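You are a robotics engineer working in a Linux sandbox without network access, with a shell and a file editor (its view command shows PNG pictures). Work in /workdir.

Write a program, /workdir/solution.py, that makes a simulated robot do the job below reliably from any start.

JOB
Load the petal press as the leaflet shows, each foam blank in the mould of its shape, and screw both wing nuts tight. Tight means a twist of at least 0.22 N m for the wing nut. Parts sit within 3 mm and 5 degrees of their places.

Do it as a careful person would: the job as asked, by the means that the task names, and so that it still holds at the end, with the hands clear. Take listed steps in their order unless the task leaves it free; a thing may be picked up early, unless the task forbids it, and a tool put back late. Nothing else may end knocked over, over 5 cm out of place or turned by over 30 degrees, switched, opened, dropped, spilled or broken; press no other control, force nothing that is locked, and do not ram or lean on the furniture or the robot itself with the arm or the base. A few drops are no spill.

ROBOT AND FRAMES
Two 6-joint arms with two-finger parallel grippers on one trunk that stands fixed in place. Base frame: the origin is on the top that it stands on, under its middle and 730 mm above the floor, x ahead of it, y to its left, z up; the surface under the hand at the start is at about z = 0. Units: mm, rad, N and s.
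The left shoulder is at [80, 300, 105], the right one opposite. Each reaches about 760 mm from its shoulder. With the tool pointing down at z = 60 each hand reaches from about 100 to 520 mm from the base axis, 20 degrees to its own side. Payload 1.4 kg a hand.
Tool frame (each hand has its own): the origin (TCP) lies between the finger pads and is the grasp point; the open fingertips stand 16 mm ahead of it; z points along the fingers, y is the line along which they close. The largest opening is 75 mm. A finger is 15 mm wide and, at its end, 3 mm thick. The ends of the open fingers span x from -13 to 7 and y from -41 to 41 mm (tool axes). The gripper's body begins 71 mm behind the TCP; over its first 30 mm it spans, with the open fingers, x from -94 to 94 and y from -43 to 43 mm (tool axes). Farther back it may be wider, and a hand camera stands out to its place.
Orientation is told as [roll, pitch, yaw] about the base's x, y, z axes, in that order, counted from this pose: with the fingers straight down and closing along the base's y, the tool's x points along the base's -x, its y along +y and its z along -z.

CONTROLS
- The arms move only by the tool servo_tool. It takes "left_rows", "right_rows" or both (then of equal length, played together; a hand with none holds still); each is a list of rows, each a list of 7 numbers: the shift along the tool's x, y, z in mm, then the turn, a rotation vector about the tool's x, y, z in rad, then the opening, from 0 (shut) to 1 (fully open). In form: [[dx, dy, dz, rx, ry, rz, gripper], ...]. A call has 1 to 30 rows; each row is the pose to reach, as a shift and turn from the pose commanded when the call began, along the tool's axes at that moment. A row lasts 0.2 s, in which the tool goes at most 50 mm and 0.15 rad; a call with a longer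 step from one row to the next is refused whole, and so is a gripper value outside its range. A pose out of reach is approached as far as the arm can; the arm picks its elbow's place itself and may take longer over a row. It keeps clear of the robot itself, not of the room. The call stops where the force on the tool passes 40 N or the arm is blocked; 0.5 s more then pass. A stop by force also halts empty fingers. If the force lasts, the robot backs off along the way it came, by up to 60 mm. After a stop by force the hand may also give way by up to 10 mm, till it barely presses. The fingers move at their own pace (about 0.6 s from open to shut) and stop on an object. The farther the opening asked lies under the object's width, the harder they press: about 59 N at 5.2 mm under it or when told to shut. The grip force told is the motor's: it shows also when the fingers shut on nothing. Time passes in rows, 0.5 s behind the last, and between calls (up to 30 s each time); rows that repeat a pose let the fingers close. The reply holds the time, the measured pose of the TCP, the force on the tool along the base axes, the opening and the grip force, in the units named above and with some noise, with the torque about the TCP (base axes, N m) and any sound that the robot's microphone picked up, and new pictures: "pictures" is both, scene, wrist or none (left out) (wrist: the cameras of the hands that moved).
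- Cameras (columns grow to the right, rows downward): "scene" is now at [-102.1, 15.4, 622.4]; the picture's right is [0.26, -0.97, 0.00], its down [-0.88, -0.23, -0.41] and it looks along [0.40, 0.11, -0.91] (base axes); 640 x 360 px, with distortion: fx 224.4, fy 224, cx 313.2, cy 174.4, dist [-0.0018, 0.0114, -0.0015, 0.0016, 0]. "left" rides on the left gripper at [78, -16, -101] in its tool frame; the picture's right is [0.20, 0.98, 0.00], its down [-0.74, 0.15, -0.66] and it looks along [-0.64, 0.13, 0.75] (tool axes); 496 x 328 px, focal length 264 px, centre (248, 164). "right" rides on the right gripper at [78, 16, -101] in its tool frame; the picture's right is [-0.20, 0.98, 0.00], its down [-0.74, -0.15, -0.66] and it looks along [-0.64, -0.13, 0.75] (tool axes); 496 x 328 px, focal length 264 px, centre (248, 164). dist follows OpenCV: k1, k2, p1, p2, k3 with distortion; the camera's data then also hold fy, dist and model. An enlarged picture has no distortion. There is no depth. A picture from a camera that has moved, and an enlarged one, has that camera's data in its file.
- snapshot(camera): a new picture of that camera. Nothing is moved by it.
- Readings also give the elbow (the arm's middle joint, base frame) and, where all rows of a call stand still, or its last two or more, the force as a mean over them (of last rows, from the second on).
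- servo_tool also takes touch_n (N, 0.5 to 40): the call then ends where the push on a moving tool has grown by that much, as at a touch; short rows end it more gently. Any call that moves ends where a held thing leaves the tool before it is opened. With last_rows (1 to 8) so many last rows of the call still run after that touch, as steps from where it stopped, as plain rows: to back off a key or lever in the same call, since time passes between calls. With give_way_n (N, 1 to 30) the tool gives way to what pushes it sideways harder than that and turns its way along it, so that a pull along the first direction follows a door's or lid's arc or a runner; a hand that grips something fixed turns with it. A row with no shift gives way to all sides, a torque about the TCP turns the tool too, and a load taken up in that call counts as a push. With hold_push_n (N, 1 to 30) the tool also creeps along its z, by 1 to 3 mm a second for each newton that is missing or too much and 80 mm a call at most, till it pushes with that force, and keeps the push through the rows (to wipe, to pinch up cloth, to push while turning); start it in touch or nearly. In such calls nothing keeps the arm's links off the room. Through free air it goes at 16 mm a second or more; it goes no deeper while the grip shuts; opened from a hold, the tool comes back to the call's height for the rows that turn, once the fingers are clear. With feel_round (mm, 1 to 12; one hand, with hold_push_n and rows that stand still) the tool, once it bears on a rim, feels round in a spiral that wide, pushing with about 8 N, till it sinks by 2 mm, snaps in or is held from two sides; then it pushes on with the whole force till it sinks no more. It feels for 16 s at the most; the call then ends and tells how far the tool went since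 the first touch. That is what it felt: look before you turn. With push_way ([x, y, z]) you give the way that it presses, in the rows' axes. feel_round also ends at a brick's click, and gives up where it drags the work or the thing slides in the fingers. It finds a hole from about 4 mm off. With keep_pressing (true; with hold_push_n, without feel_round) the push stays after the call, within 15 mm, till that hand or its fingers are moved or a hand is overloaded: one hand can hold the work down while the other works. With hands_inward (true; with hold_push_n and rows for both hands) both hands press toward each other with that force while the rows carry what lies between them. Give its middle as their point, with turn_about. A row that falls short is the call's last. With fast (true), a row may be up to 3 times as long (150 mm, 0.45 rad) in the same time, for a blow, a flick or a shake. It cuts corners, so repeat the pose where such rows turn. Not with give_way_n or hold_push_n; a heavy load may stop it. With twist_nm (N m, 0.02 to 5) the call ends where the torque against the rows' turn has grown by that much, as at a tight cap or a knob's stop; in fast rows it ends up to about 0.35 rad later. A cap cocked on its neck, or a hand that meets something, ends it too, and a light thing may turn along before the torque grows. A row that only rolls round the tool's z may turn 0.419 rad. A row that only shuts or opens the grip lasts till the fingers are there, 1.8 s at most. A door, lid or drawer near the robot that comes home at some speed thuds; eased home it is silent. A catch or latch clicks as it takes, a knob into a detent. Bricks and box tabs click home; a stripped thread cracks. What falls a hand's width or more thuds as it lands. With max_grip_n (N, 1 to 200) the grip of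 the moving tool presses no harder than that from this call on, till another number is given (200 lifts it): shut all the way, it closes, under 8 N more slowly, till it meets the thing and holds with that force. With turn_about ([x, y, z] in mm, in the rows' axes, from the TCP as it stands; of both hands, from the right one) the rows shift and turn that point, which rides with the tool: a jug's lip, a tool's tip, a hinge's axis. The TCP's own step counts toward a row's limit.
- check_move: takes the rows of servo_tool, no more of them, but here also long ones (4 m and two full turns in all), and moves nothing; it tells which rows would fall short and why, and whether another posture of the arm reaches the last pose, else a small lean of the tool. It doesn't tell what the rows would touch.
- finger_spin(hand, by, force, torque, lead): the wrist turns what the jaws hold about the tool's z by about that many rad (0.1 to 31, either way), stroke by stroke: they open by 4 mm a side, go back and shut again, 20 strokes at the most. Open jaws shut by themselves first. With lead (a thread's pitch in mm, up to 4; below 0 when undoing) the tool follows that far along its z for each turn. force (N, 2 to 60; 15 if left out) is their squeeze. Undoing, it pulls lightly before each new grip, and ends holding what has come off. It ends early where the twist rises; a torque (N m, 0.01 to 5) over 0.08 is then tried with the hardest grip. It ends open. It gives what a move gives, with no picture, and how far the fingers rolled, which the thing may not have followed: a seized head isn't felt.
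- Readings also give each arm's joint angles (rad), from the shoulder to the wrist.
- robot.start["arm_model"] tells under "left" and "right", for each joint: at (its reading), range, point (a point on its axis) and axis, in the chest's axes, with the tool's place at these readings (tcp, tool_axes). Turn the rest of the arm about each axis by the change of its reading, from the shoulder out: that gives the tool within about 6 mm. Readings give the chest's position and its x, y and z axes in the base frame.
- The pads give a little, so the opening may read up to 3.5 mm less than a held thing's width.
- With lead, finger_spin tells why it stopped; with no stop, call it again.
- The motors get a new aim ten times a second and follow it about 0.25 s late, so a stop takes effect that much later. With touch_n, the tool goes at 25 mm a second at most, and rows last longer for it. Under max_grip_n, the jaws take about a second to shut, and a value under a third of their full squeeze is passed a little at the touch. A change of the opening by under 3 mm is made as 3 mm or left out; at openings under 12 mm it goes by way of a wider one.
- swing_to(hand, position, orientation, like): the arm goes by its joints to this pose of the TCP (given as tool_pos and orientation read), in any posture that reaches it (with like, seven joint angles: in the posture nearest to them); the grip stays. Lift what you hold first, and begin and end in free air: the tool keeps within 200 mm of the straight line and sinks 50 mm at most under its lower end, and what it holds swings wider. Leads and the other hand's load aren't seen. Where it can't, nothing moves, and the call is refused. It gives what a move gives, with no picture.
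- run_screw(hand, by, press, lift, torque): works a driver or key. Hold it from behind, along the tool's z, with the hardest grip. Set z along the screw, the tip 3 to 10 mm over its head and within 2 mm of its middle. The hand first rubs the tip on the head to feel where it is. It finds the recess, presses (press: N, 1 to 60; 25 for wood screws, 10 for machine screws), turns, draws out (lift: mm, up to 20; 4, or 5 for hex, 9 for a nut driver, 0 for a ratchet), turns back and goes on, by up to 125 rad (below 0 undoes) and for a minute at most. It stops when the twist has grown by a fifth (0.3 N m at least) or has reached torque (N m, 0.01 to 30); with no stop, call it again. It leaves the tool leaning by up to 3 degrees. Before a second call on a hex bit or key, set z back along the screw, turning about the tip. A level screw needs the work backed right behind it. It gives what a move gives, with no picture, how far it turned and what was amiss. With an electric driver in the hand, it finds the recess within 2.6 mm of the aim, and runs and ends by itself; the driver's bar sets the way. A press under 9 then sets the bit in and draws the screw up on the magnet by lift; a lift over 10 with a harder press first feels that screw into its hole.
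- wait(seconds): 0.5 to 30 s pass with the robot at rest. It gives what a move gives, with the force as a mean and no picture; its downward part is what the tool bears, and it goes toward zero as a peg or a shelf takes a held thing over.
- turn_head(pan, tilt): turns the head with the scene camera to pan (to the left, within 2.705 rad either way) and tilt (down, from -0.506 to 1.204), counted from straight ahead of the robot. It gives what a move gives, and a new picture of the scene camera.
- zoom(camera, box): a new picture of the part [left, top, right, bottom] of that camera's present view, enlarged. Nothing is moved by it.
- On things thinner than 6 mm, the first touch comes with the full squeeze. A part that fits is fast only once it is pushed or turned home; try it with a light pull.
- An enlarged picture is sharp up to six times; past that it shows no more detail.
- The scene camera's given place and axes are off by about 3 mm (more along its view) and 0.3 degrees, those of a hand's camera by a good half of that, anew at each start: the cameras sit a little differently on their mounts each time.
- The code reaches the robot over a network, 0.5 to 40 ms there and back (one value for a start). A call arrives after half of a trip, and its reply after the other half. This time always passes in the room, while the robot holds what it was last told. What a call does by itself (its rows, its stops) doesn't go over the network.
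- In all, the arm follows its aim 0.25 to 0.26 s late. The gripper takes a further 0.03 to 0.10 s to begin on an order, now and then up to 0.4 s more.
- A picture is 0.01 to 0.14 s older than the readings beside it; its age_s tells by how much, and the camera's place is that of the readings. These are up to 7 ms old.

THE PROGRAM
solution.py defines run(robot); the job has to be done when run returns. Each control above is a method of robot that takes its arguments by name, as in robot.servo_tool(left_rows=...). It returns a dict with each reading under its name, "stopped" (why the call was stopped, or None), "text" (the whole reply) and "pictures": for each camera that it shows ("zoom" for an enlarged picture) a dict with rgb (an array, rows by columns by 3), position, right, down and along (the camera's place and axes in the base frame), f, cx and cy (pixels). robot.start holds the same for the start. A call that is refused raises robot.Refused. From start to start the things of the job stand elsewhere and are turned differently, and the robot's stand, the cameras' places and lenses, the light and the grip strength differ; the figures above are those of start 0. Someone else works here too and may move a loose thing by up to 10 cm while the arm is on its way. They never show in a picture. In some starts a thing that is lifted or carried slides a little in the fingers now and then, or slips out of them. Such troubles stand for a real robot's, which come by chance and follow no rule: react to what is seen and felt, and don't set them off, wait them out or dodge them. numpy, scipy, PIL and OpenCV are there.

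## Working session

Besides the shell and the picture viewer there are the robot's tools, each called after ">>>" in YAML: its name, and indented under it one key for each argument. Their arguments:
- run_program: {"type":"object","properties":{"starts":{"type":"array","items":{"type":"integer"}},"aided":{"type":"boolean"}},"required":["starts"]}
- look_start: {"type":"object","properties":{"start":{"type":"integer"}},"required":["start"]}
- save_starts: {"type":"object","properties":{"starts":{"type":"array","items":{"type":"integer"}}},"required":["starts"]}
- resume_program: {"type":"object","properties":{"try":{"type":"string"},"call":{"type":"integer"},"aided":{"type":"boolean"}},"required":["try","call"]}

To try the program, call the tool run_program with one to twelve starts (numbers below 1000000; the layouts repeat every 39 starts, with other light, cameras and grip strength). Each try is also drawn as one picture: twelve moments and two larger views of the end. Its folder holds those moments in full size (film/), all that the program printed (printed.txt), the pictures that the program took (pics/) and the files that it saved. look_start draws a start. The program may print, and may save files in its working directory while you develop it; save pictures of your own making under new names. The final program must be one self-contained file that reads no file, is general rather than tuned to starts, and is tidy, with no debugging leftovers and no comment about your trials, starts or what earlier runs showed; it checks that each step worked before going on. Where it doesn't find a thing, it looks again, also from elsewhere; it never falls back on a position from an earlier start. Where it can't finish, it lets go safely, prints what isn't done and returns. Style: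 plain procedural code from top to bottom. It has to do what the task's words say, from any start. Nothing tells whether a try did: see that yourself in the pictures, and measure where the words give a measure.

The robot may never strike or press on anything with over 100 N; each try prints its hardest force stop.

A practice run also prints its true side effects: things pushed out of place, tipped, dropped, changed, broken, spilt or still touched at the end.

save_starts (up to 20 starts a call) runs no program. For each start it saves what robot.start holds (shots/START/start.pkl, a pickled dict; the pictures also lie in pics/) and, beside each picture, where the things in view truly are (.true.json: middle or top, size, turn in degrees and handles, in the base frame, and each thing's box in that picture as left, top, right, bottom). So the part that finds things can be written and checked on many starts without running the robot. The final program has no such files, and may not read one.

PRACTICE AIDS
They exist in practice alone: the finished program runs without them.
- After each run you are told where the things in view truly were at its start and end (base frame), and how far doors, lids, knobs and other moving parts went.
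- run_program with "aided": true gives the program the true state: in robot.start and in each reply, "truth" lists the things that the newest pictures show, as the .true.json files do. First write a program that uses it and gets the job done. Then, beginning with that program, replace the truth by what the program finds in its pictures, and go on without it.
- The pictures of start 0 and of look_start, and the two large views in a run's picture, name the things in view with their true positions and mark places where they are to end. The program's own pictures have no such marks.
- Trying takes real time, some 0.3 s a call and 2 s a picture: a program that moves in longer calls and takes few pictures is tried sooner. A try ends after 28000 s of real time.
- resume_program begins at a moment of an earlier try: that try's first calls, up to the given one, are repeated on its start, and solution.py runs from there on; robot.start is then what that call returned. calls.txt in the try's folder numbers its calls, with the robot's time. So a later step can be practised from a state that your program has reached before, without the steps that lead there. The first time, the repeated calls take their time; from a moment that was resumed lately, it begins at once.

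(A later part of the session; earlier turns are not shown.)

>>> run_program:
  starts: [20,25,26,30,138,139,140,141,144,145,146,148]
  aided: true

```text
start 20: the program ran to its end; ended at 1597 s after 925 calls; force stops 0; side effects: none; picture: runs/063_start20/film.png
truly, at the start (base frame, mm): press base middle [365.0, 214.0, 59.0], turned -16.0 degrees; petal mould middle [298.0, 636.0, 12.0], turned 106.0 degrees; leaf blank middle [325.0, 385.0, 16.0], turned -90.0 degrees; mould cover middle [500.0, -114.0, 11.0], turned -40.0 degrees; petal mould middle [476.0, 535.0, 12.0], turned -35.0 degrees; lily blank middle [430.0, 385.0, 16.0], turned -90.0 degrees; mould cover middle [325.0, -157.0, 12.0], turned -90.0 degrees; petal mould middle [160.0, 613.0, 12.0], turned 70.0 degrees; tulip blank middle [220.0, 385.0, 16.0], turned -90.0 degrees; mould cover middle [202.0, -215.0, 12.0], turned -59.0 degrees; clamp bar middle [395.0, 18.0, 13.0], turned -6.0 degrees; washer middle [265.0, 35.0, 15.0], turned 90.0 degrees; washer middle [265.0, -27.0, 15.0], turned 90.0 degrees; wing nut middle [151.0, -37.0, 9.0], turned -108.0 degrees; wing nut middle [155.0, -93.0, 9.0], turned -3.0 degrees; leaflet middle [593.0, 195.0, 133.0], turned -90.0 degrees
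truly, at the end (base frame, mm): press base middle [365.0, 214.0, 59.0], turned -17.0 degrees; petal mould middle [365.0, 214.0, 20.0], turned -17.0 degrees; mould cover middle [366.0, 214.0, 32.0], turned 163.0 degrees; petal mould middle [366.0, 214.0, 44.0], turned -17.0 degrees; mould cover middle [365.0, 214.0, 56.0], turned -17.0 degrees; petal mould middle [364.0, 214.0, 68.0], turned -17.0 degrees; mould cover middle [364.0, 214.0, 79.0], turned -17.0 degrees; clamp bar middle [364.0, 214.0, 92.0], turned -17.0 degrees; washer middle [299.0, 235.0, 100.0], turned 133.0 degrees; washer middle [432.0, 195.0, 100.0], turned 140.0 degrees; wing nut middle [432.0, 194.0, 112.0], turned 105.0 degrees; wing nut middle [298.0, 234.0, 112.0], turned 136.0 degrees
The press is loaded and both wing nuts are tight.

start 25: the program ran to its end; ended at 1690 s after 995 calls; force stops 0; side effects: none; picture: runs/063_start25/film.png
truly, at the start (base frame, mm): press base middle [284.0, 230.0, 59.0], turned 10.0 degrees; petal mould middle [354.0, 580.0, 12.0], turned -87.0 degrees; leaf blank middle [364.0, 418.0, 16.0], turned -87.0 degrees; mould cover middle [526.0, -183.0, 12.0], turned -16.0 degrees; petal mould middle [482.0, 614.0, 12.0], turned -63.0 degrees; lily blank middle [468.0, 424.0, 16.0], turned -87.0 degrees; mould cover middle [429.0, -37.0, 12.0], turned -176.0 degrees; petal mould middle [88.0, 509.0, 6.0], turned -50.0 degrees; mould cover middle [179.0, -136.0, 10.0], turned -58.0 degrees; clamp bar middle [440.0, 55.0, 13.0], turned 0.0 degrees; washer middle [315.0, 85.0, 15.0], turned 90.0 degrees; washer middle [315.0, 23.0, 15.0], turned 90.0 degrees; wing nut middle [204.0, -8.0, 9.0], turned -7.0 degrees; wing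 nut middle [145.0, 73.0, 9.0], turned -9.0 degrees; leaflet middle [643.0, 245.0, 133.0], turned -90.0 degrees; parts board middle [358.0, 518.0, 7.0], turned -87.0 degrees
truly, at the end (base frame, mm): press base middle [284.0, 229.0, 59.0], turned 9.0 degrees; petal mould middle [283.0, 230.0, 20.0], turned -171.0 degrees; mould cover middle [283.0, 230.0, 32.0], turned 9.0 degrees; petal mould middle [283.0, 229.0, 44.0], turned -171.0 degrees; mould cover middle [283.0, 230.0, 56.0], turned -171.0 degrees; petal mould middle [283.0, 229.0, 68.0], turned -171.0 degrees; mould cover middle [283.0, 229.0, 80.0], turned 9.0 degrees; clamp bar middle [283.0, 230.0, 92.0], turned 9.0 degrees; washer middle [215.0, 219.0, 100.0], turned 38.0 degrees; washer middle [352.0, 241.0, 100.0], turned 120.0 degrees; wing nut middle [353.0, 241.0, 112.0], turned 173.0 degrees; wing nut middle [215.0, 218.0, 112.0], turned 169.0 degrees
! setback: the right arm was stopped on its way
! setback: the right arm was stopped on its way
! setback: the right arm was stopped on its way
The press is loaded and both wing nuts are tight.

start 26: the program ran to its end; ended at 1775 s after 1032 calls; force stops 0; side effects: none; picture: runs/063_start26/film.png
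truly, at the start (base frame, mm): press base middle [335.0, 206.0, 59.0], turned -165.0 degrees; petal mould middle [301.0, 538.0, 12.0], turned 88.0 degrees; leaf blank middle [305.0, 390.0, 16.0], turned -91.0 degrees; mould cover middle [434.0, -209.0, 12.0], turned -118.0 degrees; petal mould middle [442.0, 541.0, 12.0], turned -87.0 degrees; lily blank middle [410.0, 387.0, 16.0], turned -91.0 degrees; mould cover middle [325.0, -157.0, 12.0], turned -90.0 degrees; petal mould middle [154.0, 577.0, 12.0], turned 140.0 degrees; mould cover middle [220.0, -157.0, 12.0], turned -90.0 degrees; clamp bar middle [390.0, 5.0, 13.0], turned 0.0 degrees; washer middle [265.0, 35.0, 15.0], turned 90.0 degrees; washer middle [265.0, -27.0, 15.0], turned 90.0 degrees; wing nut middle [55.0, -78.0, 9.0], turned -74.0 degrees; wing nut middle [190.0, 22.0, 15.0], turned 130.0 degrees; leaflet middle [593.0, 195.0, 133.0], turned -90.0 degrees; parts board middle [325.0, -95.0, 7.0], turned -90.0 degrees
truly, at the end (base frame, mm): press base middle [335.0, 205.0, 59.0], turned -165.0 degrees; petal mould middle [334.0, 206.0, 20.0], turned 15.0 degrees; mould cover middle [334.0, 206.0, 32.0], turned 15.0 degrees; petal mould middle [334.0, 206.0, 44.0], turned -165.0 degrees; mould cover middle [334.0, 205.0, 56.0], turned 15.0 degrees; petal mould middle [334.0, 205.0, 68.0], turned 15.0 degrees; mould cover middle [334.0, 206.0, 80.0], turned 15.0 degrees; clamp bar middle [334.0, 206.0, 92.0], turned 15.0 degrees; washer middle [267.0, 188.0, 101.0], turned 14.0 degrees; wing nut middle [402.0, 224.0, 112.0], turned 51.0 degrees; wing nut middle [267.0, 187.0, 112.0], turned -166.0 degrees
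! setback: the blue mould isn't where it was
! slip leaf [309.41 389.85  53.04]
! setback: the leaf has slipped out of the fingers
! slip orange mould [447.73 506.67  45.37]
! setback: the orange mould has slipped out of the fingers
The press is loaded and both wing nuts are tight.

start 30: the program ran to its end; ended at 1972 s after 1177 calls; force stops 0; side effects: none; picture: runs/063_start30/film.png
truly, at the start (base frame, mm): press base middle [399.0, 120.0, 59.0], turned 150.0 degrees; petal mould middle [363.0, 475.0, 12.0], turned -95.0 degrees; leaf blank middle [348.0, 314.0, 16.0], turned -95.0 degrees; mould cover middle [478.0, -300.0, 12.0], turned 93.0 degrees; petal mould middle [492.0, 475.0, 12.0], turned -127.0 degrees; lily blank middle [452.0, 304.0, 16.0], turned -95.0 degrees; mould cover middle [366.0, -237.0, 12.0], turned -92.0 degrees; petal mould middle [212.0, 518.0, 12.0], turned 105.0 degrees; tulip blank middle [243.0, 324.0, 16.0], turned -95.0 degrees; mould cover middle [235.0, -236.0, 12.0], turned 167.0 degrees; clamp bar middle [437.0, -77.0, 13.0], turned -2.0 degrees; washer middle [313.0, -42.0, 15.0], turned 88.0 degrees; washer middle [311.0, -104.0, 15.0], turned 88.0 degrees; wing nut middle [261.0, -32.0, 15.0], turned 97.0 degrees; wing nut middle [44.0, -82.0, 9.0], turned 155.0 degrees; parts board middle [357.0, 413.0, 7.0], turned -95.0 degrees
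truly, at the end (base frame, mm): press base middle [399.0, 120.0, 59.0], turned 149.0 degrees; petal mould middle [398.0, 120.0, 20.0], turned 149.0 degrees; mould cover middle [398.0, 121.0, 32.0], turned 149.0 degrees; petal mould middle [399.0, 120.0, 44.0], turned 149.0 degrees; mould cover middle [399.0, 121.0, 56.0], turned -31.0 degrees; petal mould middle [399.0, 120.0, 68.0], turned -30.0 degrees; mould cover middle [398.0, 120.0, 80.0], turned -31.0 degrees; clamp bar middle [398.0, 121.0, 93.0], turned -30.0 degrees; washer middle [459.0, 85.0, 100.0], turned -91.0 degrees; washer middle [338.0, 156.0, 100.0], turned -53.0 degrees; wing nut middle [459.0, 85.0, 112.0], turned 164.0 degrees; wing nut middle [338.0, 156.0, 112.0], turned -166.0 degrees
! setback: the nut 1 isn't where it was
The press is loaded and both wing nuts are tight.

start 138: the program ran to its end; ended at 1777 s after 1033 calls; force stops 0; side effects: none; picture: runs/063_start138/film.png
truly, at the start (base frame, mm): press base middle [417.0, 199.0, 59.0], turned -158.0 degrees; petal mould middle [359.0, 605.0, 12.0], turned 93.0 degrees; leaf blank middle [358.0, 406.0, 16.0], turned -93.0 degrees; mould cover middle [530.0, -116.0, 12.0], turned -128.0 degrees; petal mould middle [518.0, 609.0, 12.0], turned -137.0 degrees; lily blank middle [463.0, 400.0, 16.0], turned -93.0 degrees; mould cover middle [383.0, -150.0, 12.0], turned -81.0 degrees; petal mould middle [208.0, 574.0, 12.0], turned 33.0 degrees; mould cover middle [278.0, -193.0, 12.0], turned 96.0 degrees; clamp bar middle [440.0, 5.0, 13.0], turned 0.0 degrees; washer middle [315.0, 35.0, 15.0], turned 90.0 degrees; washer middle [315.0, -27.0, 15.0], turned 90.0 degrees; wing nut middle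 [110.0, 19.0, 9.0], turned 49.0 degrees; wing nut middle [264.0, -16.0, 15.0], turned -6.0 degrees; parts board middle [375.0, -95.0, 7.0], turned -90.0 degrees; parts board middle [364.0, 506.0, 7.0], turned -93.0 degrees
truly, at the end (base frame, mm): press base middle [417.0, 199.0, 59.0], turned -159.0 degrees; petal mould middle [416.0, 199.0, 20.0], turned 21.0 degrees; mould cover middle [416.0, 199.0, 32.0], turned 22.0 degrees; petal mould middle [417.0, 199.0, 44.0], turned -159.0 degrees; mould cover middle [416.0, 199.0, 56.0], turned 22.0 degrees; petal mould middle [416.0, 198.0, 68.0], turned 21.0 degrees; mould cover middle [416.0, 198.0, 80.0], turned -159.0 degrees; clamp bar middle [416.0, 199.0, 92.0], turned 21.0 degrees; washer middle [482.0, 224.0, 100.0], turned -39.0 degrees; washer middle [351.0, 173.0, 100.0], turned -40.0 degrees; wing nut middle [351.0, 173.0, 112.0], turned -172.0 degrees; wing nut middle [482.0, 224.0, 112.0], turned -175.0 degrees
! setback: the fingers have missed the nut 1
! setback: the fingers have missed the nut 1
! setback: the nut 1 isn't where it was
The press is loaded and both wing nuts are tight.

start 139: the program ran to its end; ended at 1649 s after 961 calls; force stops 0; side effects: none; picture: runs/063_start139/film.png
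truly, at the start (base frame, mm): press base middle [251.0, 220.0, 59.0], turned -163.0 degrees; petal mould middle [298.0, 662.0, 12.0], turned 90.0 degrees; leaf blank middle [291.0, 406.0, 16.0], turned -93.0 degrees; mould cover middle [463.0, -37.0, 12.0], turned -164.0 degrees; petal mould middle [433.0, 580.0, 12.0], turned -98.0 degrees; lily blank middle [396.0, 401.0, 16.0], turned -93.0 degrees; mould cover middle [416.0, -183.0, 12.0], turned -136.0 degrees; petal mould middle [162.0, 602.0, 12.0], turned 132.0 degrees; mould cover middle [231.0, -146.0, 12.0], turned -176.0 degrees; clamp bar middle [390.0, 55.0, 13.0], turned 0.0 degrees; washer middle [265.0, 85.0, 15.0], turned 90.0 degrees; washer middle [265.0, 23.0, 15.0], turned 90.0 degrees; wing nut middle [153.0, 103.0, 9.0], turned 91.0 degrees; wing nut middle [92.0, 45.0, 9.0], turned -145.0 degrees; leaflet middle [593.0, 245.0, 133.0], turned -90.0 degrees; parts board middle [296.0, 506.0, 7.0], turned -93.0 degrees
truly, at the end (base frame, mm): press base middle [251.0, 220.0, 59.0], turned -163.0 degrees; petal mould middle [250.0, 221.0, 20.0], turned 17.0 degrees; mould cover middle [250.0, 221.0, 32.0], turned -163.0 degrees; petal mould middle [250.0, 221.0, 44.0], turned -163.0 degrees; mould cover middle [250.0, 221.0, 56.0], turned -163.0 degrees; petal mould middle [250.0, 221.0, 68.0], turned 17.0 degrees; mould cover middle [250.0, 220.0, 80.0], turned -163.0 degrees; clamp bar middle [250.0, 220.0, 92.0], turned 17.0 degrees; washer middle [183.0, 201.0, 100.0], turned 75.0 degrees; washer middle [317.0, 241.0, 100.0], turned -51.0 degrees; wing nut middle [318.0, 241.0, 112.0], turned 112.0 degrees; wing nut middle [184.0, 200.0, 112.0], turned 55.0 degrees
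The press is loaded and both wing nuts are tight.

start 140: the program ran to its end; ended at 1806 s after 1093 calls; force stops 0; side effects: none; picture: runs/063_start140/film.png
truly, at the start (base frame, mm): press base middle [354.0, 108.0, 59.0], turned -156.0 degrees; petal mould middle [369.0, 460.0, 12.0], turned -92.0 degrees; leaf blank middle [363.0, 298.0, 16.0], turned -92.0 degrees; mould cover middle [536.0, -259.0, 12.0], turned 145.0 degrees; petal mould middle [460.0, 441.0, 12.0], turned 104.0 degrees; lily blank middle [468.0, 295.0, 16.0], turned -92.0 degrees; mould cover middle [380.0, -290.0, 12.0], turned 72.0 degrees; petal mould middle [185.0, 451.0, 11.0], turned -173.0 degrees; tulip blank middle [258.0, 302.0, 16.0], turned -92.0 degrees; mould cover middle [267.0, -297.0, 12.0], turned 79.0 degrees; clamp bar middle [440.0, -95.0, 13.0], turned 0.0 degrees; washer middle [315.0, -65.0, 15.0], turned 90.0 degrees; washer middle [315.0, -127.0, 15.0], turned 90.0 degrees; wing nut middle [275.0, -121.0, 15.0], turned -96.0 degrees; wing nut middle [77.0, -97.0, 9.0], turned 28.0 degrees; parts board middle [367.0, 398.0, 7.0], turned -92.0 degrees
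truly, at the end (base frame, mm): press base middle [354.0, 107.0, 59.0], turned -156.0 degrees; petal mould middle [353.0, 107.0, 20.0], turned -156.0 degrees; mould cover middle [354.0, 107.0, 32.0], turned -156.0 degrees; petal mould middle [353.0, 108.0, 44.0], turned 24.0 degrees; mould cover middle [354.0, 107.0, 56.0], turned 24.0 degrees; petal mould middle [354.0, 107.0, 68.0], turned -156.0 degrees; mould cover middle [354.0, 107.0, 80.0], turned 24.0 degrees; clamp bar middle [354.0, 108.0, 93.0], turned 24.0 degrees; washer middle [290.0, 80.0, 101.0], turned 46.0 degrees; wing nut middle [418.0, 135.0, 112.0], turned 166.0 degrees; wing nut middle [289.0, 79.0, 112.0], turned -161.0 degrees
The press is loaded and both wing nuts are tight.

start 141: the program ran to its end; ended at 1773 s after 1040 calls; force stops 0; side effects: none; picture: runs/063_start141/film.png
truly, at the start (base frame, mm): press base middle [396.0, 200.0, 59.0], turned -141.0 degrees; petal mould middle [364.0, 550.0, 12.0], turned -93.0 degrees; leaf blank middle [355.0, 389.0, 16.0], turned -93.0 degrees; mould cover middle [503.0, -182.0, 12.0], turned 101.0 degrees; petal mould middle [505.0, 575.0, 12.0], turned 59.0 degrees; lily blank middle [460.0, 383.0, 16.0], turned -93.0 degrees; mould cover middle [341.0, -245.0, 12.0], turned 1.0 degrees; petal mould middle [180.0, 509.0, 11.0], turned -26.0 degrees; tulip blank middle [250.0, 395.0, 16.0], turned -93.0 degrees; mould cover middle [155.0, -164.0, 10.0], turned -45.0 degrees; clamp bar middle [424.0, -24.0, 13.0], turned 1.0 degrees; washer middle [299.0, 4.0, 15.0], turned 91.0 degrees; washer middle [299.0, -58.0, 15.0], turned 91.0 degrees; wing nut middle [160.0, 58.0, 9.0], turned 107.0 degrees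; wing nut middle [229.0, -25.0, 15.0], turned 157.0 degrees; parts board middle [360.0, -125.0, 7.0], turned -89.0 degrees
truly, at the end (base frame, mm): press base middle [396.0, 200.0, 59.0], turned -141.0 degrees; petal mould middle [396.0, 200.0, 20.0], turned -141.0 degrees; mould cover middle [396.0, 200.0, 32.0], turned -142.0 degrees; petal mould middle [395.0, 200.0, 44.0], turned 38.0 degrees; mould cover middle [396.0, 200.0, 56.0], turned 39.0 degrees; petal mould middle [395.0, 199.0, 68.0], turned 39.0 degrees; mould cover middle [395.0, 199.0, 80.0], turned 39.0 degrees; clamp bar middle [395.0, 200.0, 93.0], turned 39.0 degrees; washer middle [341.0, 157.0, 100.0], turned 99.0 degrees; wing nut middle [451.0, 243.0, 112.0], turned -176.0 degrees; wing nut middle [341.0, 156.0, 112.0], turned -163.0 degrees
! setback: the bar isn't where it was
The press is loaded and both wing nuts are tight.

start 144: the program ran to its end; ended at 1985 s after 1209 calls; force stops 0; side effects: none; picture: runs/063_start144/film.png
truly, at the start (base frame, mm): press base middle [373.0, 201.0, 59.0], turned 165.0 degrees; petal mould middle [362.0, 528.0, 12.0], turned -93.0 degrees; leaf blank middle [353.0, 366.0, 16.0], turned -93.0 degrees; mould cover middle [483.0, -235.0, 12.0], turned -72.0 degrees; petal mould middle [512.0, 600.0, 12.0], turned 68.0 degrees; lily blank middle [457.0, 360.0, 16.0], turned -93.0 degrees; mould cover middle [351.0, -163.0, 12.0], turned 95.0 degrees; petal mould middle [225.0, 550.0, 12.0], turned 53.0 degrees; tulip blank middle [248.0, 372.0, 16.0], turned -93.0 degrees; mould cover middle [270.0, -157.0, 12.0], turned -90.0 degrees; clamp bar middle [440.0, 5.0, 13.0], turned 0.0 degrees; washer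 middle [315.0, 35.0, 15.0], turned 90.0 degrees; washer middle [315.0, -27.0, 15.0], turned 90.0 degrees; wing nut middle [211.0, 73.0, 7.0], turned 176.0 degrees; wing nut middle [119.0, -106.0, 9.0], turned -88.0 degrees; parts board middle [358.0, 466.0, 7.0], turned -93.0 degrees
truly, at the end (base frame, mm): press base middle [373.0, 201.0, 59.0], turned 164.0 degrees; petal mould middle [372.0, 201.0, 20.0], turned 165.0 degrees; mould cover middle [373.0, 201.0, 32.0], turned -16.0 degrees; petal mould middle [374.0, 201.0, 44.0], turned -16.0 degrees; mould cover middle [372.0, 201.0, 56.0], turned 165.0 degrees; petal mould middle [374.0, 201.0, 68.0], turned -15.0 degrees; mould cover middle [374.0, 201.0, 80.0], turned -15.0 degrees; clamp bar middle [373.0, 202.0, 93.0], turned -16.0 degrees; washer middle [440.0, 182.0, 100.0], turned -114.0 degrees; washer middle [306.0, 219.0, 100.0], turned -38.0 degrees; wing nut middle [305.0, 219.0, 112.0], turned -59.0 degrees; wing nut middle [440.0, 182.0, 112.0], turned 74.0 degrees
! setback: the orange cover isn't where it was
! setback: the nut 1 isn't where it was
The press is loaded and both wing nuts are tight.

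start 145: the program ran to its end; ended at 1699 s after 967 calls; force stops 0; side effects: none; picture: runs/063_start145/film.png
truly, at the start (base frame, mm): press base middle [270.0, 97.0, 59.0], turned 23.0 degrees; petal mould middle [356.0, 469.0, 12.0], turned -72.0 degrees; leaf blank middle [348.0, 300.0, 16.0], turned -95.0 degrees; mould cover middle [475.0, -308.0, 12.0], turned 37.0 degrees; petal mould middle [500.0, 519.0, 12.0], turned -73.0 degrees; lily blank middle [453.0, 290.0, 16.0], turned -95.0 degrees; mould cover middle [341.0, -256.0, 12.0], turned -93.0 degrees; petal mould middle [166.0, 485.0, 10.0], turned 162.0 degrees; tulip blank middle [244.0, 309.0, 16.0], turned -95.0 degrees; mould cover middle [210.0, -345.0, 12.0], turned 112.0 degrees; clamp bar middle [406.0, -89.0, 13.0], turned 141.0 degrees; washer middle [292.0, -61.0, 15.0], turned 87.0 degrees; washer middle [289.0, -123.0, 15.0], turned 87.0 degrees; wing nut middle [219.0, -35.0, 15.0], turned -62.0 degrees; wing nut middle [230.0, -187.0, 15.0], turned -36.0 degrees; parts board middle [357.0, 399.0, 7.0], turned -95.0 degrees
truly, at the end (base frame, mm): press base middle [270.0, 97.0, 59.0], turned 23.0 degrees; petal mould middle [271.0, 96.0, 20.0], turned 23.0 degrees; mould cover middle [270.0, 97.0, 32.0], turned 23.0 degrees; petal mould middle [271.0, 96.0, 44.0], turned -157.0 degrees; mould cover middle [271.0, 97.0, 56.0], turned -157.0 degrees; petal mould middle [270.0, 96.0, 68.0], turned 23.0 degrees; mould cover middle [269.0, 97.0, 80.0], turned -157.0 degrees; clamp bar middle [270.0, 97.0, 93.0], turned -157.0 degrees; washer middle [206.0, 70.0, 101.0], turned 81.0 degrees; wing nut middle [335.0, 124.0, 112.0], turned 36.0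 degrees; wing nut middle [206.0, 69.0, 112.0], turned -166.0 degrees
! slip teal cover [ 211.1  -341.01   54.79]
! setback: the teal cover has slipped out of the fingers
! setback: the nut 1 needs another grasp
The press is loaded and both wing nuts are tight.

start 146: the program ran to its end; ended at 1846 s after 1087 calls; force stops 0; side effects: none; picture: runs/063_start146/film.png
truly, at the start (base frame, mm): press base middle [283.0, 53.0, 59.0], turned -1.0 degrees; petal mould middle [356.0, 539.0, 12.0], turned -97.0 degrees; leaf blank middle [356.0, 308.0, 16.0], turned -87.0 degrees; mould cover middle [509.0, -337.0, 12.0], turned 146.0 degrees; petal mould middle [510.0, 468.0, 12.0], turned 0.0 degrees; lily blank middle [461.0, 312.0, 16.0], turned -87.0 degrees; mould cover middle [375.0, -257.0, 12.0], turned -90.0 degrees; petal mould middle [208.0, 459.0, 12.0], turned 55.0 degrees; tulip blank middle [251.0, 303.0, 16.0], turned -87.0 degrees; mould cover middle [270.0, -257.0, 12.0], turned -90.0 degrees; clamp bar middle [458.0, -39.0, 13.0], turned -73.0 degrees; washer middle [315.0, -65.0, 15.0], turned 90.0 degrees; washer middle [315.0, -127.0, 15.0], turned 90.0 degrees; wing nut middle [161.0, -296.0, 9.0], turned 59.0 degrees; wing nut middle [68.0, -101.0, 9.0], turned -154.0 degrees; parts board middle [375.0, -195.0, 7.0], turned -90.0 degrees
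truly, at the end (base frame, mm): press base middle [283.0, 53.0, 59.0], turned -1.0 degrees; petal mould middle [282.0, 52.0, 20.0], turned 179.0 degrees; mould cover middle [282.0, 53.0, 32.0], turned 180.0 degrees; petal mould middle [283.0, 52.0, 44.0], turned -1.0 degrees; mould cover middle [282.0, 53.0, 56.0], turned 179.0 degrees; petal mould middle [283.0, 54.0, 68.0], turned -1.0 degrees; mould cover middle [283.0, 52.0, 80.0], turned 179.0 degrees; clamp bar middle [283.0, 54.0, 92.0], turned 179.0 degrees; washer middle [353.0, 52.0, 100.0], turned 50.0 degrees; washer middle [213.0, 54.0, 100.0], turned -17.0 degrees; wing nut middle [353.0, 52.0, 112.0], turned -111.0 degrees; wing nut middle [213.0, 54.0, 112.0], turned 27.0 degrees
! setback: the leaf isn't in its place
! setback: the fingers have missed the leaf
! slip washer 1 [237.91 -88.79  46.76]
! setback: the washer 1 has slipped out of the fingers
The press is loaded and both wing nuts are tight.

start 148: the program ran to its end; ended at 2289 s after 1376 calls; force stops 0; side effects: none; picture: runs/063_start148/film.png
truly, at the start (base frame, mm): press base middle [242.0, 89.0, 59.0], turned 110.0 degrees; petal mould middle [301.0, 462.0, 12.0], turned -86.0 degrees; leaf blank middle [313.0, 301.0, 16.0], turned -86.0 degrees; mould cover middle [485.0, -290.0, 12.0], turned 15.0 degrees; petal mould middle [461.0, 447.0, 12.0], turned 2.0 degrees; lily blank middle [418.0, 308.0, 16.0], turned -86.0 degrees; mould cover middle [321.0, -298.0, 12.0], turned 91.0 degrees; petal mould middle [168.0, 539.0, 12.0], turned 141.0 degrees; tulip blank middle [208.0, 293.0, 16.0], turned -86.0 degrees; mould cover middle [246.0, -309.0, 12.0], turned -93.0 degrees; clamp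 bar middle [411.0, -11.0, 12.0], turned 105.0 degrees; washer middle [265.0, -65.0, 15.0], turned 90.0 degrees; washer middle [265.0, -127.0, 15.0], turned 90.0 degrees; wing nut middle [46.0, -152.0, 9.0], turned 97.0 degrees; wing nut middle [155.0, -98.0, 8.0], turned 157.0 degrees; parts board middle [325.0, -195.0, 7.0], turned -90.0 degrees
truly, at the end (base frame, mm): press base middle [167.0, 108.0, 59.0], turned 11.0 degrees; petal mould middle [168.0, 109.0, 20.0], turned 11.0 degrees; mould cover middle [167.0, 108.0, 32.0], turned 11.0 degrees; petal mould middle [168.0, 109.0, 44.0], turned -169.0 degrees; mould cover middle [167.0, 108.0, 56.0], turned 11.0 degrees; petal mould middle [168.0, 109.0, 68.0], turned -169.0 degrees; mould cover middle [167.0, 107.0, 80.0], turned -169.0 degrees; clamp bar middle [168.0, 108.0, 92.0], turned 11.0 degrees; washer middle [99.0, 94.0, 100.0], turned -142.0 degrees; washer middle [236.0, 121.0, 100.0], turned -48.0 degrees; wing nut middle [99.0, 95.0, 112.0], turned -22.0 degrees; wing nut middle [236.0, 121.0, 112.0], turned -56.0 degrees
! setback: the fingers have missed the nut 1
! setback: the nut 2 doesn't show on its stud
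! slip nut 2 [214.33 131.5  148.3 ]
! setback: the nut 2 isn't in its place
! slip nut 2 [216.14 131.6  148.46]
! setback: the nut 2 isn't in its place
! slip nut 2 [214.67 132.05 149.63]
The press is loaded and both wing nuts are tight.
```

```bash
cd /workdir && ls runs | tail -15 && wc -l src/*.py && grep -n "STOPPED" runs/063_start25/log.txt | cut -c1-400; echo; tail -80 runs/063_start148/log.txt | cut -c1-220
```

```text
062_start109
062_start98
062_start99
063_start138
063_start139
063_start140
063_start141
063_start144
063_start145
063_start146
063_start148
063_start20
063_start25
063_start26
063_start30
  159 src/1_geometry.py
  157 src/2_models.py
  159 src/3_filter.py
  223 src/4_vision.py
  295 src/5_motion.py
  257 src/6_survey.py
  424 src/7_handling.py
  321 src/8_job.py
   84 src/9_run.py
 2079 total
149:   STOPPED stopped in row 1 (left hand): the held thing left the tool; the commanded pose is now the measured one left t=161 F=[-0.3  0.2 -0.7] M=[-0.03 -0.02 -0.02] w=27.8 g=4.3 [ 20.55  12.42 111.45  50.04  15.8  -75.2 ] [ 20.71  13.38 111.38  49.92  15.76 -75.17] [ 20.71  13.38 111.38  49.92  15.76 -75.17]
220:   STOPPED stopped in row 20 (right hand): the arm was blocked; the commanded pose is now the measured one right t=242 F=[-0.5  0.6 -0.1] M=[-0.01  0.   -0.01] w=70.4 g=0.0 [  1.54 -36.54  87.5    8.18   0.26   4.24] [ 39.8    1.39 109.97  50.91  -6.24  64.1 ] [  1.67 -36.41  86.25   7.38   0.44   2.73]
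354:   STOPPED stopped in row 2 (left hand): the held thing left the tool; the commanded pose is now the measured one left t=397 F=[-0.1  0.3  0.4] M=[-0.03  0.05 -0.04] w=31.8 g=3.9 [11.5  34.54 81.57 62.93 -0.26 95.1 ] [11.44 34.49 81.29 62.81 -0.03 95.05] [11.44 34.49 81.29 62.81 -0.03 95.05]
509:   STOPPED stopped in row 2 (left hand): the held thing left the tool; the commanded pose is now the measured one left t=525 F=[ 0.8 -0.6 -1. ] M=[ 0.   -0.04  0.01] w=35.4 g=4.6 [ 40.29  -0.32 127.64  51.76  -0.27 -56.6 ] [ 40.3   -0.72 127.32  51.81  -0.06 -56.46] [ 40.3   -0.72 127.32  51.81  -0.06 -56.46]
752:   STOPPED stopped in row 20 (right hand): the arm was blocked; the commanded pose is now the measured one right t=774 F=[ 0.7  0.5 -0.4] M=[ 0.    0.02 -0.02] w=26.7 g=0.2 [  0.31 -37.12  85.62   5.59   0.45   0.47] [  6.64 -58.47 137.85  38.09  38.47  58.38] [ -0.18 -36.66  84.52   4.58  -0.48  -0.54]
852:   STOPPED stopped in row 10 (left hand): the torque grew by the amount asked; the commanded pose is now the measured one left t=1155 F=[ 0.4 -0.2  0.6] M=[ 0.01  0.02 -0.07] w=15.0 g=51.2 [ -4.29   4.88  99.82  68.84  -0.99 -55.83] [ -2.53   2.01 102.77  68.99  -1.38 -79.  ] [ -8.6    8.78  94.72  70.15  -0.24 -19.98]
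925:   STOPPED stopped in row 6 (right hand): the arm was blocked; the commanded pose is now the measured one right t=1270 F=[-0.4 -1.2 -0.4] M=[0.01 0.   0.02] w=10.7 g=26.6 [ 86.99  25.92  87.41  55.06   3.8  -83.04] [ 87.03  25.33  89.55  51.45   3.67 -83.03] [ 87.03  24.4   86.56  55.37   3.67 -83.03]
939:   STOPPED stopped in row 19 (right hand): the arm was blocked; the commanded pose is now the measured one right t=1308 F=[ 1.3 -0.1 -1.4] M=[0.01 0.01 0.06] w=26.7 g=0.0 [  1.12 -38.07  85.65   5.7   -0.91  -0.61] [ 25.78 -23.19 127.89   7.83  28.75  59.98] [ -0.41 -38.1   84.94   4.82  -0.76  -0.75]
1042:   STOPPED None left t=1643 F=[-0.3  1.2 -0.4] M=[ 0.03  0.01 -0.03] w=24.3 g=0.0 [-44.43 -33.41 128.87  73.31   2.03  82.5 ] [-45.   -33.92 130.04  73.94   3.13  84.62] [-45.   -33.92 130.04  73.94   3.13  84.62]
1048:   STOPPED stopped in row 16 (left hand): the torque grew by the amount asked; the commanded pose is now the measured one left t=1668 F=[0.1 0.3 0.6] M=[-0.22  0.12  0.18] w=15.0 g=50.7 [-30.18 -23.68 122.48  69.28  -0.4    4.89] [-21.57 -23.84 122.03  68.96  -0.78 -25.71] [-35.81 -25.2  124.29  70.55   1.68  25.23]

   REL nut 2 on base [-70.   -0.  109.3   0.   -0.   75. ]
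! setback: the nut 2 isn't in its place
Trying again: the nut 2 isn't in its place
   travel left legs=1 checks=1 margin=-0 least 28 ends 30 30
   candidate nut 2 0.52 [294. 142.] 0
   candidate nut 2 0.46 [138. 110.] 0
   nut overlap 0.45
   fit#384 scene nut 2: q=0.85 n=138 chi=0.3 d=[ 0.17  1.25  0.55 -0.    1.05 -1.56]
   plan nut 2: 11 ways from 0.7, direct 6.1, relay inf
   way left [  1.77   0.   -23.81  -0.   -12.    -0.  ]
   travel left legs=1 checks=1 margin=-0 least 30 ends 30 30
   fit#385 left nut 2: q=0.82 n=140 chi=0.6 d=[ 1.05 -0.31  1.53 -0.24 -0.3   0.06]
   fit#386 left nut 2: q=0.80 n=140 chi=0.2 d=[ 0.13  0.04  0.42  0.16 -0.14 -0.08]
   fit#387 left nut 2: q=0.74 n=140 chi=0.1 d=[ 0.1   0.07  0.09  0.14 -0.11 -0.08]
     try [ 0.2  -1.24  2.48  0.28  0.08  0.12] [-0.    0.59 -0.    0.22  0.21  0.12] [-0.04  0.3  -0.    0.14  0.17  0.22]
     try [ 0.04 -0.62  1.43  0.64  0.29 -0.08] [-0.    0.33 -0.    0.    0.1   0.3 ] [ 0.01  0.44  0.09 -0.11 -0.06  0.2 ]
   align 2 [-0.08 -0.63 -0.68  0.95  0.65 -0.28]
   gripped nut 2: 38.6 of 39.2, 27.6 N
   fit#388 left nut 2: q=0.80 n=129 chi=2.0 d=[ 0.28  1.16 -1.98  3.68  0.58 -1.16]
   held [-0.17  1.17 -1.12  4.92  0.61 -0.84]
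   plan nut 2: 11 ways from 0.7, direct 0.7, relay inf
   travel left legs=2 checks=3 margin=-0 least 4 ends 3 22
   STOPPED stopped in row 13 (left hand): the held thing left the tool; the commanded pose is now the measured one left t=2190 F=[ 2.2 -1.1 -1.9] M=[ 0.   -0.08  0.04] w=11.8 g=0.2 [-45.63  -5.47 102.77  78.43   7.5  -49
! slip nut 2 [216.14 131.6  148.46]
   fit#389 left base: q=0.47 n=28 chi=0.0 d=[37.12  6.13  0.08  0.   -0.    0.02]
   fit#390 left nut 2: q=0.07 n=127 chi=0.0 d=[ 0.54 -0.99  0.08 -0.03 -0.   -2.04]
   REL nut 2 on base [-70.    0.  109.3   0.   -0.   45. ]
   travel left legs=1 checks=1 margin=-0 least 30 ends 30 30
   fit#391 left base: q=0.23 n=28 chi=0.0 d=[38.82 12.27  0.12  0.   -0.   -0.24]
   fit#392 left nut 2: q=0.15 n=133 chi=0.0 d=[-0.78  2.48 -0.02  0.04 -0.07 -0.37]
   REL nut 2 on base [-70.    0.  109.3   0.   -0.   15. ]
   travel left legs=1 checks=1 margin=-0 least 30 ends 30 30
   fit#393 left base: q=0.09 n=105 chi=0.0 d=[ 5.17 -0.88 -0.02 -0.   -0.    1.72]
   fit#394 left nut 2: q=0.41 n=130 chi=0.0 d=[-6.73 23.72  0.88 -0.01 -0.05 25.4 ]
   REL nut 2 on base [-70.    0.  109.3   0.   -0.   75. ]
! setback: the nut 2 isn't in its place
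Trying again: the nut 2 isn't in its place
   travel left legs=1 checks=1 margin=-0 least 28 ends 30 30
   candidate nut 2 0.53 [296. 140.] 0
   candidate nut 2 0.46 [138. 110.] 0
   nut overlap 0.46
   fit#395 scene nut 2: q=0.84 n=138 chi=0.3 d=[ 0.2   1.49  0.57  0.21  1.01 -1.13]
   plan nut 2: 11 ways from 0.7, direct 6.4, relay inf
   way left [  1.77   0.   -23.81  -0.   -12.    -0.  ]
   travel left legs=1 checks=1 margin=-0 least 30 ends 30 30
   fit#396 left nut 2: q=0.81 n=140 chi=0.6 d=[ 1.24 -0.27  1.56 -0.03 -0.33  0.06]
   fit#397 left nut 2: q=0.78 n=140 chi=0.4 d=[ 0.04 -0.05  0.4   0.24 -0.1  -0.08]
   fit#398 left nut 2: q=0.74 n=140 chi=0.4 d=[ 0.04  0.06  0.37  0.1  -0.1  -0.06]
     try [ 0.74 -1.23  3.99  0.11 -0.01  0.12] [-0.    0.97 -0.    0.33  0.1   0.1 ] [-0.08  0.9   0.06  0.49  0.13  0.02]
   align 1 [-0.5   0.26  0.29  1.1   0.89  0.08]
   gripped nut 2: 38.6 of 39.2, 27.8 N
   fit#399 left nut 2: q=0.76 n=122 chi=2.9 d=[ 0.54  0.91 -2.48  3.91  0.69 -1.27]
   held [ 0.51  1.31 -2.01  5.55  0.8  -1.37]
   plan nut 2: 11 ways from 0.7, direct 0.7, relay inf
   travel left legs=2 checks=3 margin=-0 least 4 ends 3 22
   STOPPED stopped in row 12 (left hand): the held thing left the tool; the commanded pose is now the measured one left t=2237 F=[-0.1  0.5 -1.6] M=[ 0.01 -0.03  0.02] w=2.2 g=0.0 [-45.88  -4.99 102.28  79.47   7.85 -51.
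! slip nut 2 [214.67 132.05 149.63]
   fit#400 left base: q=0.30 n=28 chi=0.0 d=[35.92 -5.81  0.    0.   -0.    0.28]
   fit#401 left nut 2: q=0.08 n=133 chi=0.0 d=[ 2.18  1.45 -0.02  0.04 -0.01  3.37]
   REL nut 2 on base [-70.   -0.  109.3  -0.    0.   15. ]
   travel left legs=1 checks=1 margin=-0 least 30 ends 30 30
   fit#402 left base: q=0.25 n=28 chi=0.0 d=[39.44 12.82  0.14  0.   -0.   -0.09]
   fit#403 left nut 2: q=0.80 n=136 chi=3.4 d=[ 6.37 36.18 -4.92 -0.43 -0.39  0.31]
   REL nut 2 on base [-69.99   0.   104.61  -0.54  -0.07 -74.66]
   fork 0.6 ('left', array([   0.,    0., -104.,  104.]))
   travel left legs=1 checks=1 margin=-0 least 17 ends 30 17
   fit#404 left base: q=0.18 n=103 chi=0.0 d=[ 0.66  3.24  0.17 -0.01  0.03  1.49]
   fit#405 left nut 2: q=0.72 n=132 chi=0.5 d=[-0.94  0.23 -0.06 -0.16 -0.37 -1.05]
   REL nut 2 on base [-70.04   0.19 104.58  -0.36  -0.22 -75.4 ]
   stroke start 10 z 104.6
   STOPPED stopped in row 11 (left hand): the torque grew by the amount asked; the commanded pose is now the measured one left t=2263 F=[-0.8  1.7 -0.4] M=[-0.07  0.03 -0.12] w=14.8 g=57.1 [-51.     1.4  102.74  73.22   
   twist 32 t=2265 F=[ 2.7  0.3 -1.5] M=[-0.1   0.32 -0.01] w=14.6 g=56.6
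   twist 33 t=2267 F=[ 4.6 -2.7  1.9] M=[-0.2   0.35  0.29] w=14.6 g=57.1
   twist 35 t=2268 F=[ 4.8 -3.1  3.4] M=[-0.01  0.31  0.5 ] w=14.6 g=57.0
   twist 36 t=2269 F=[ 4.  -3.4  2.9] M=[-0.14  0.12  0.48] w=14.6 g=57.4
   twist 38 t=2271 F=[ 3.1 -3.4  2.1] M=[-0.13  0.    0.64] w=14.6 g=57.2
   twist 39 t=2272 F=[ 3.8 -5.3  2.6] M=[0.   0.24 0.79] w=14.8 g=56.9
   stroke end 35 free False tight True
   travel left legs=1 checks=1 margin=-0 least 8 ends 9 30
The press is loaded and both wing nuts are tight.
```

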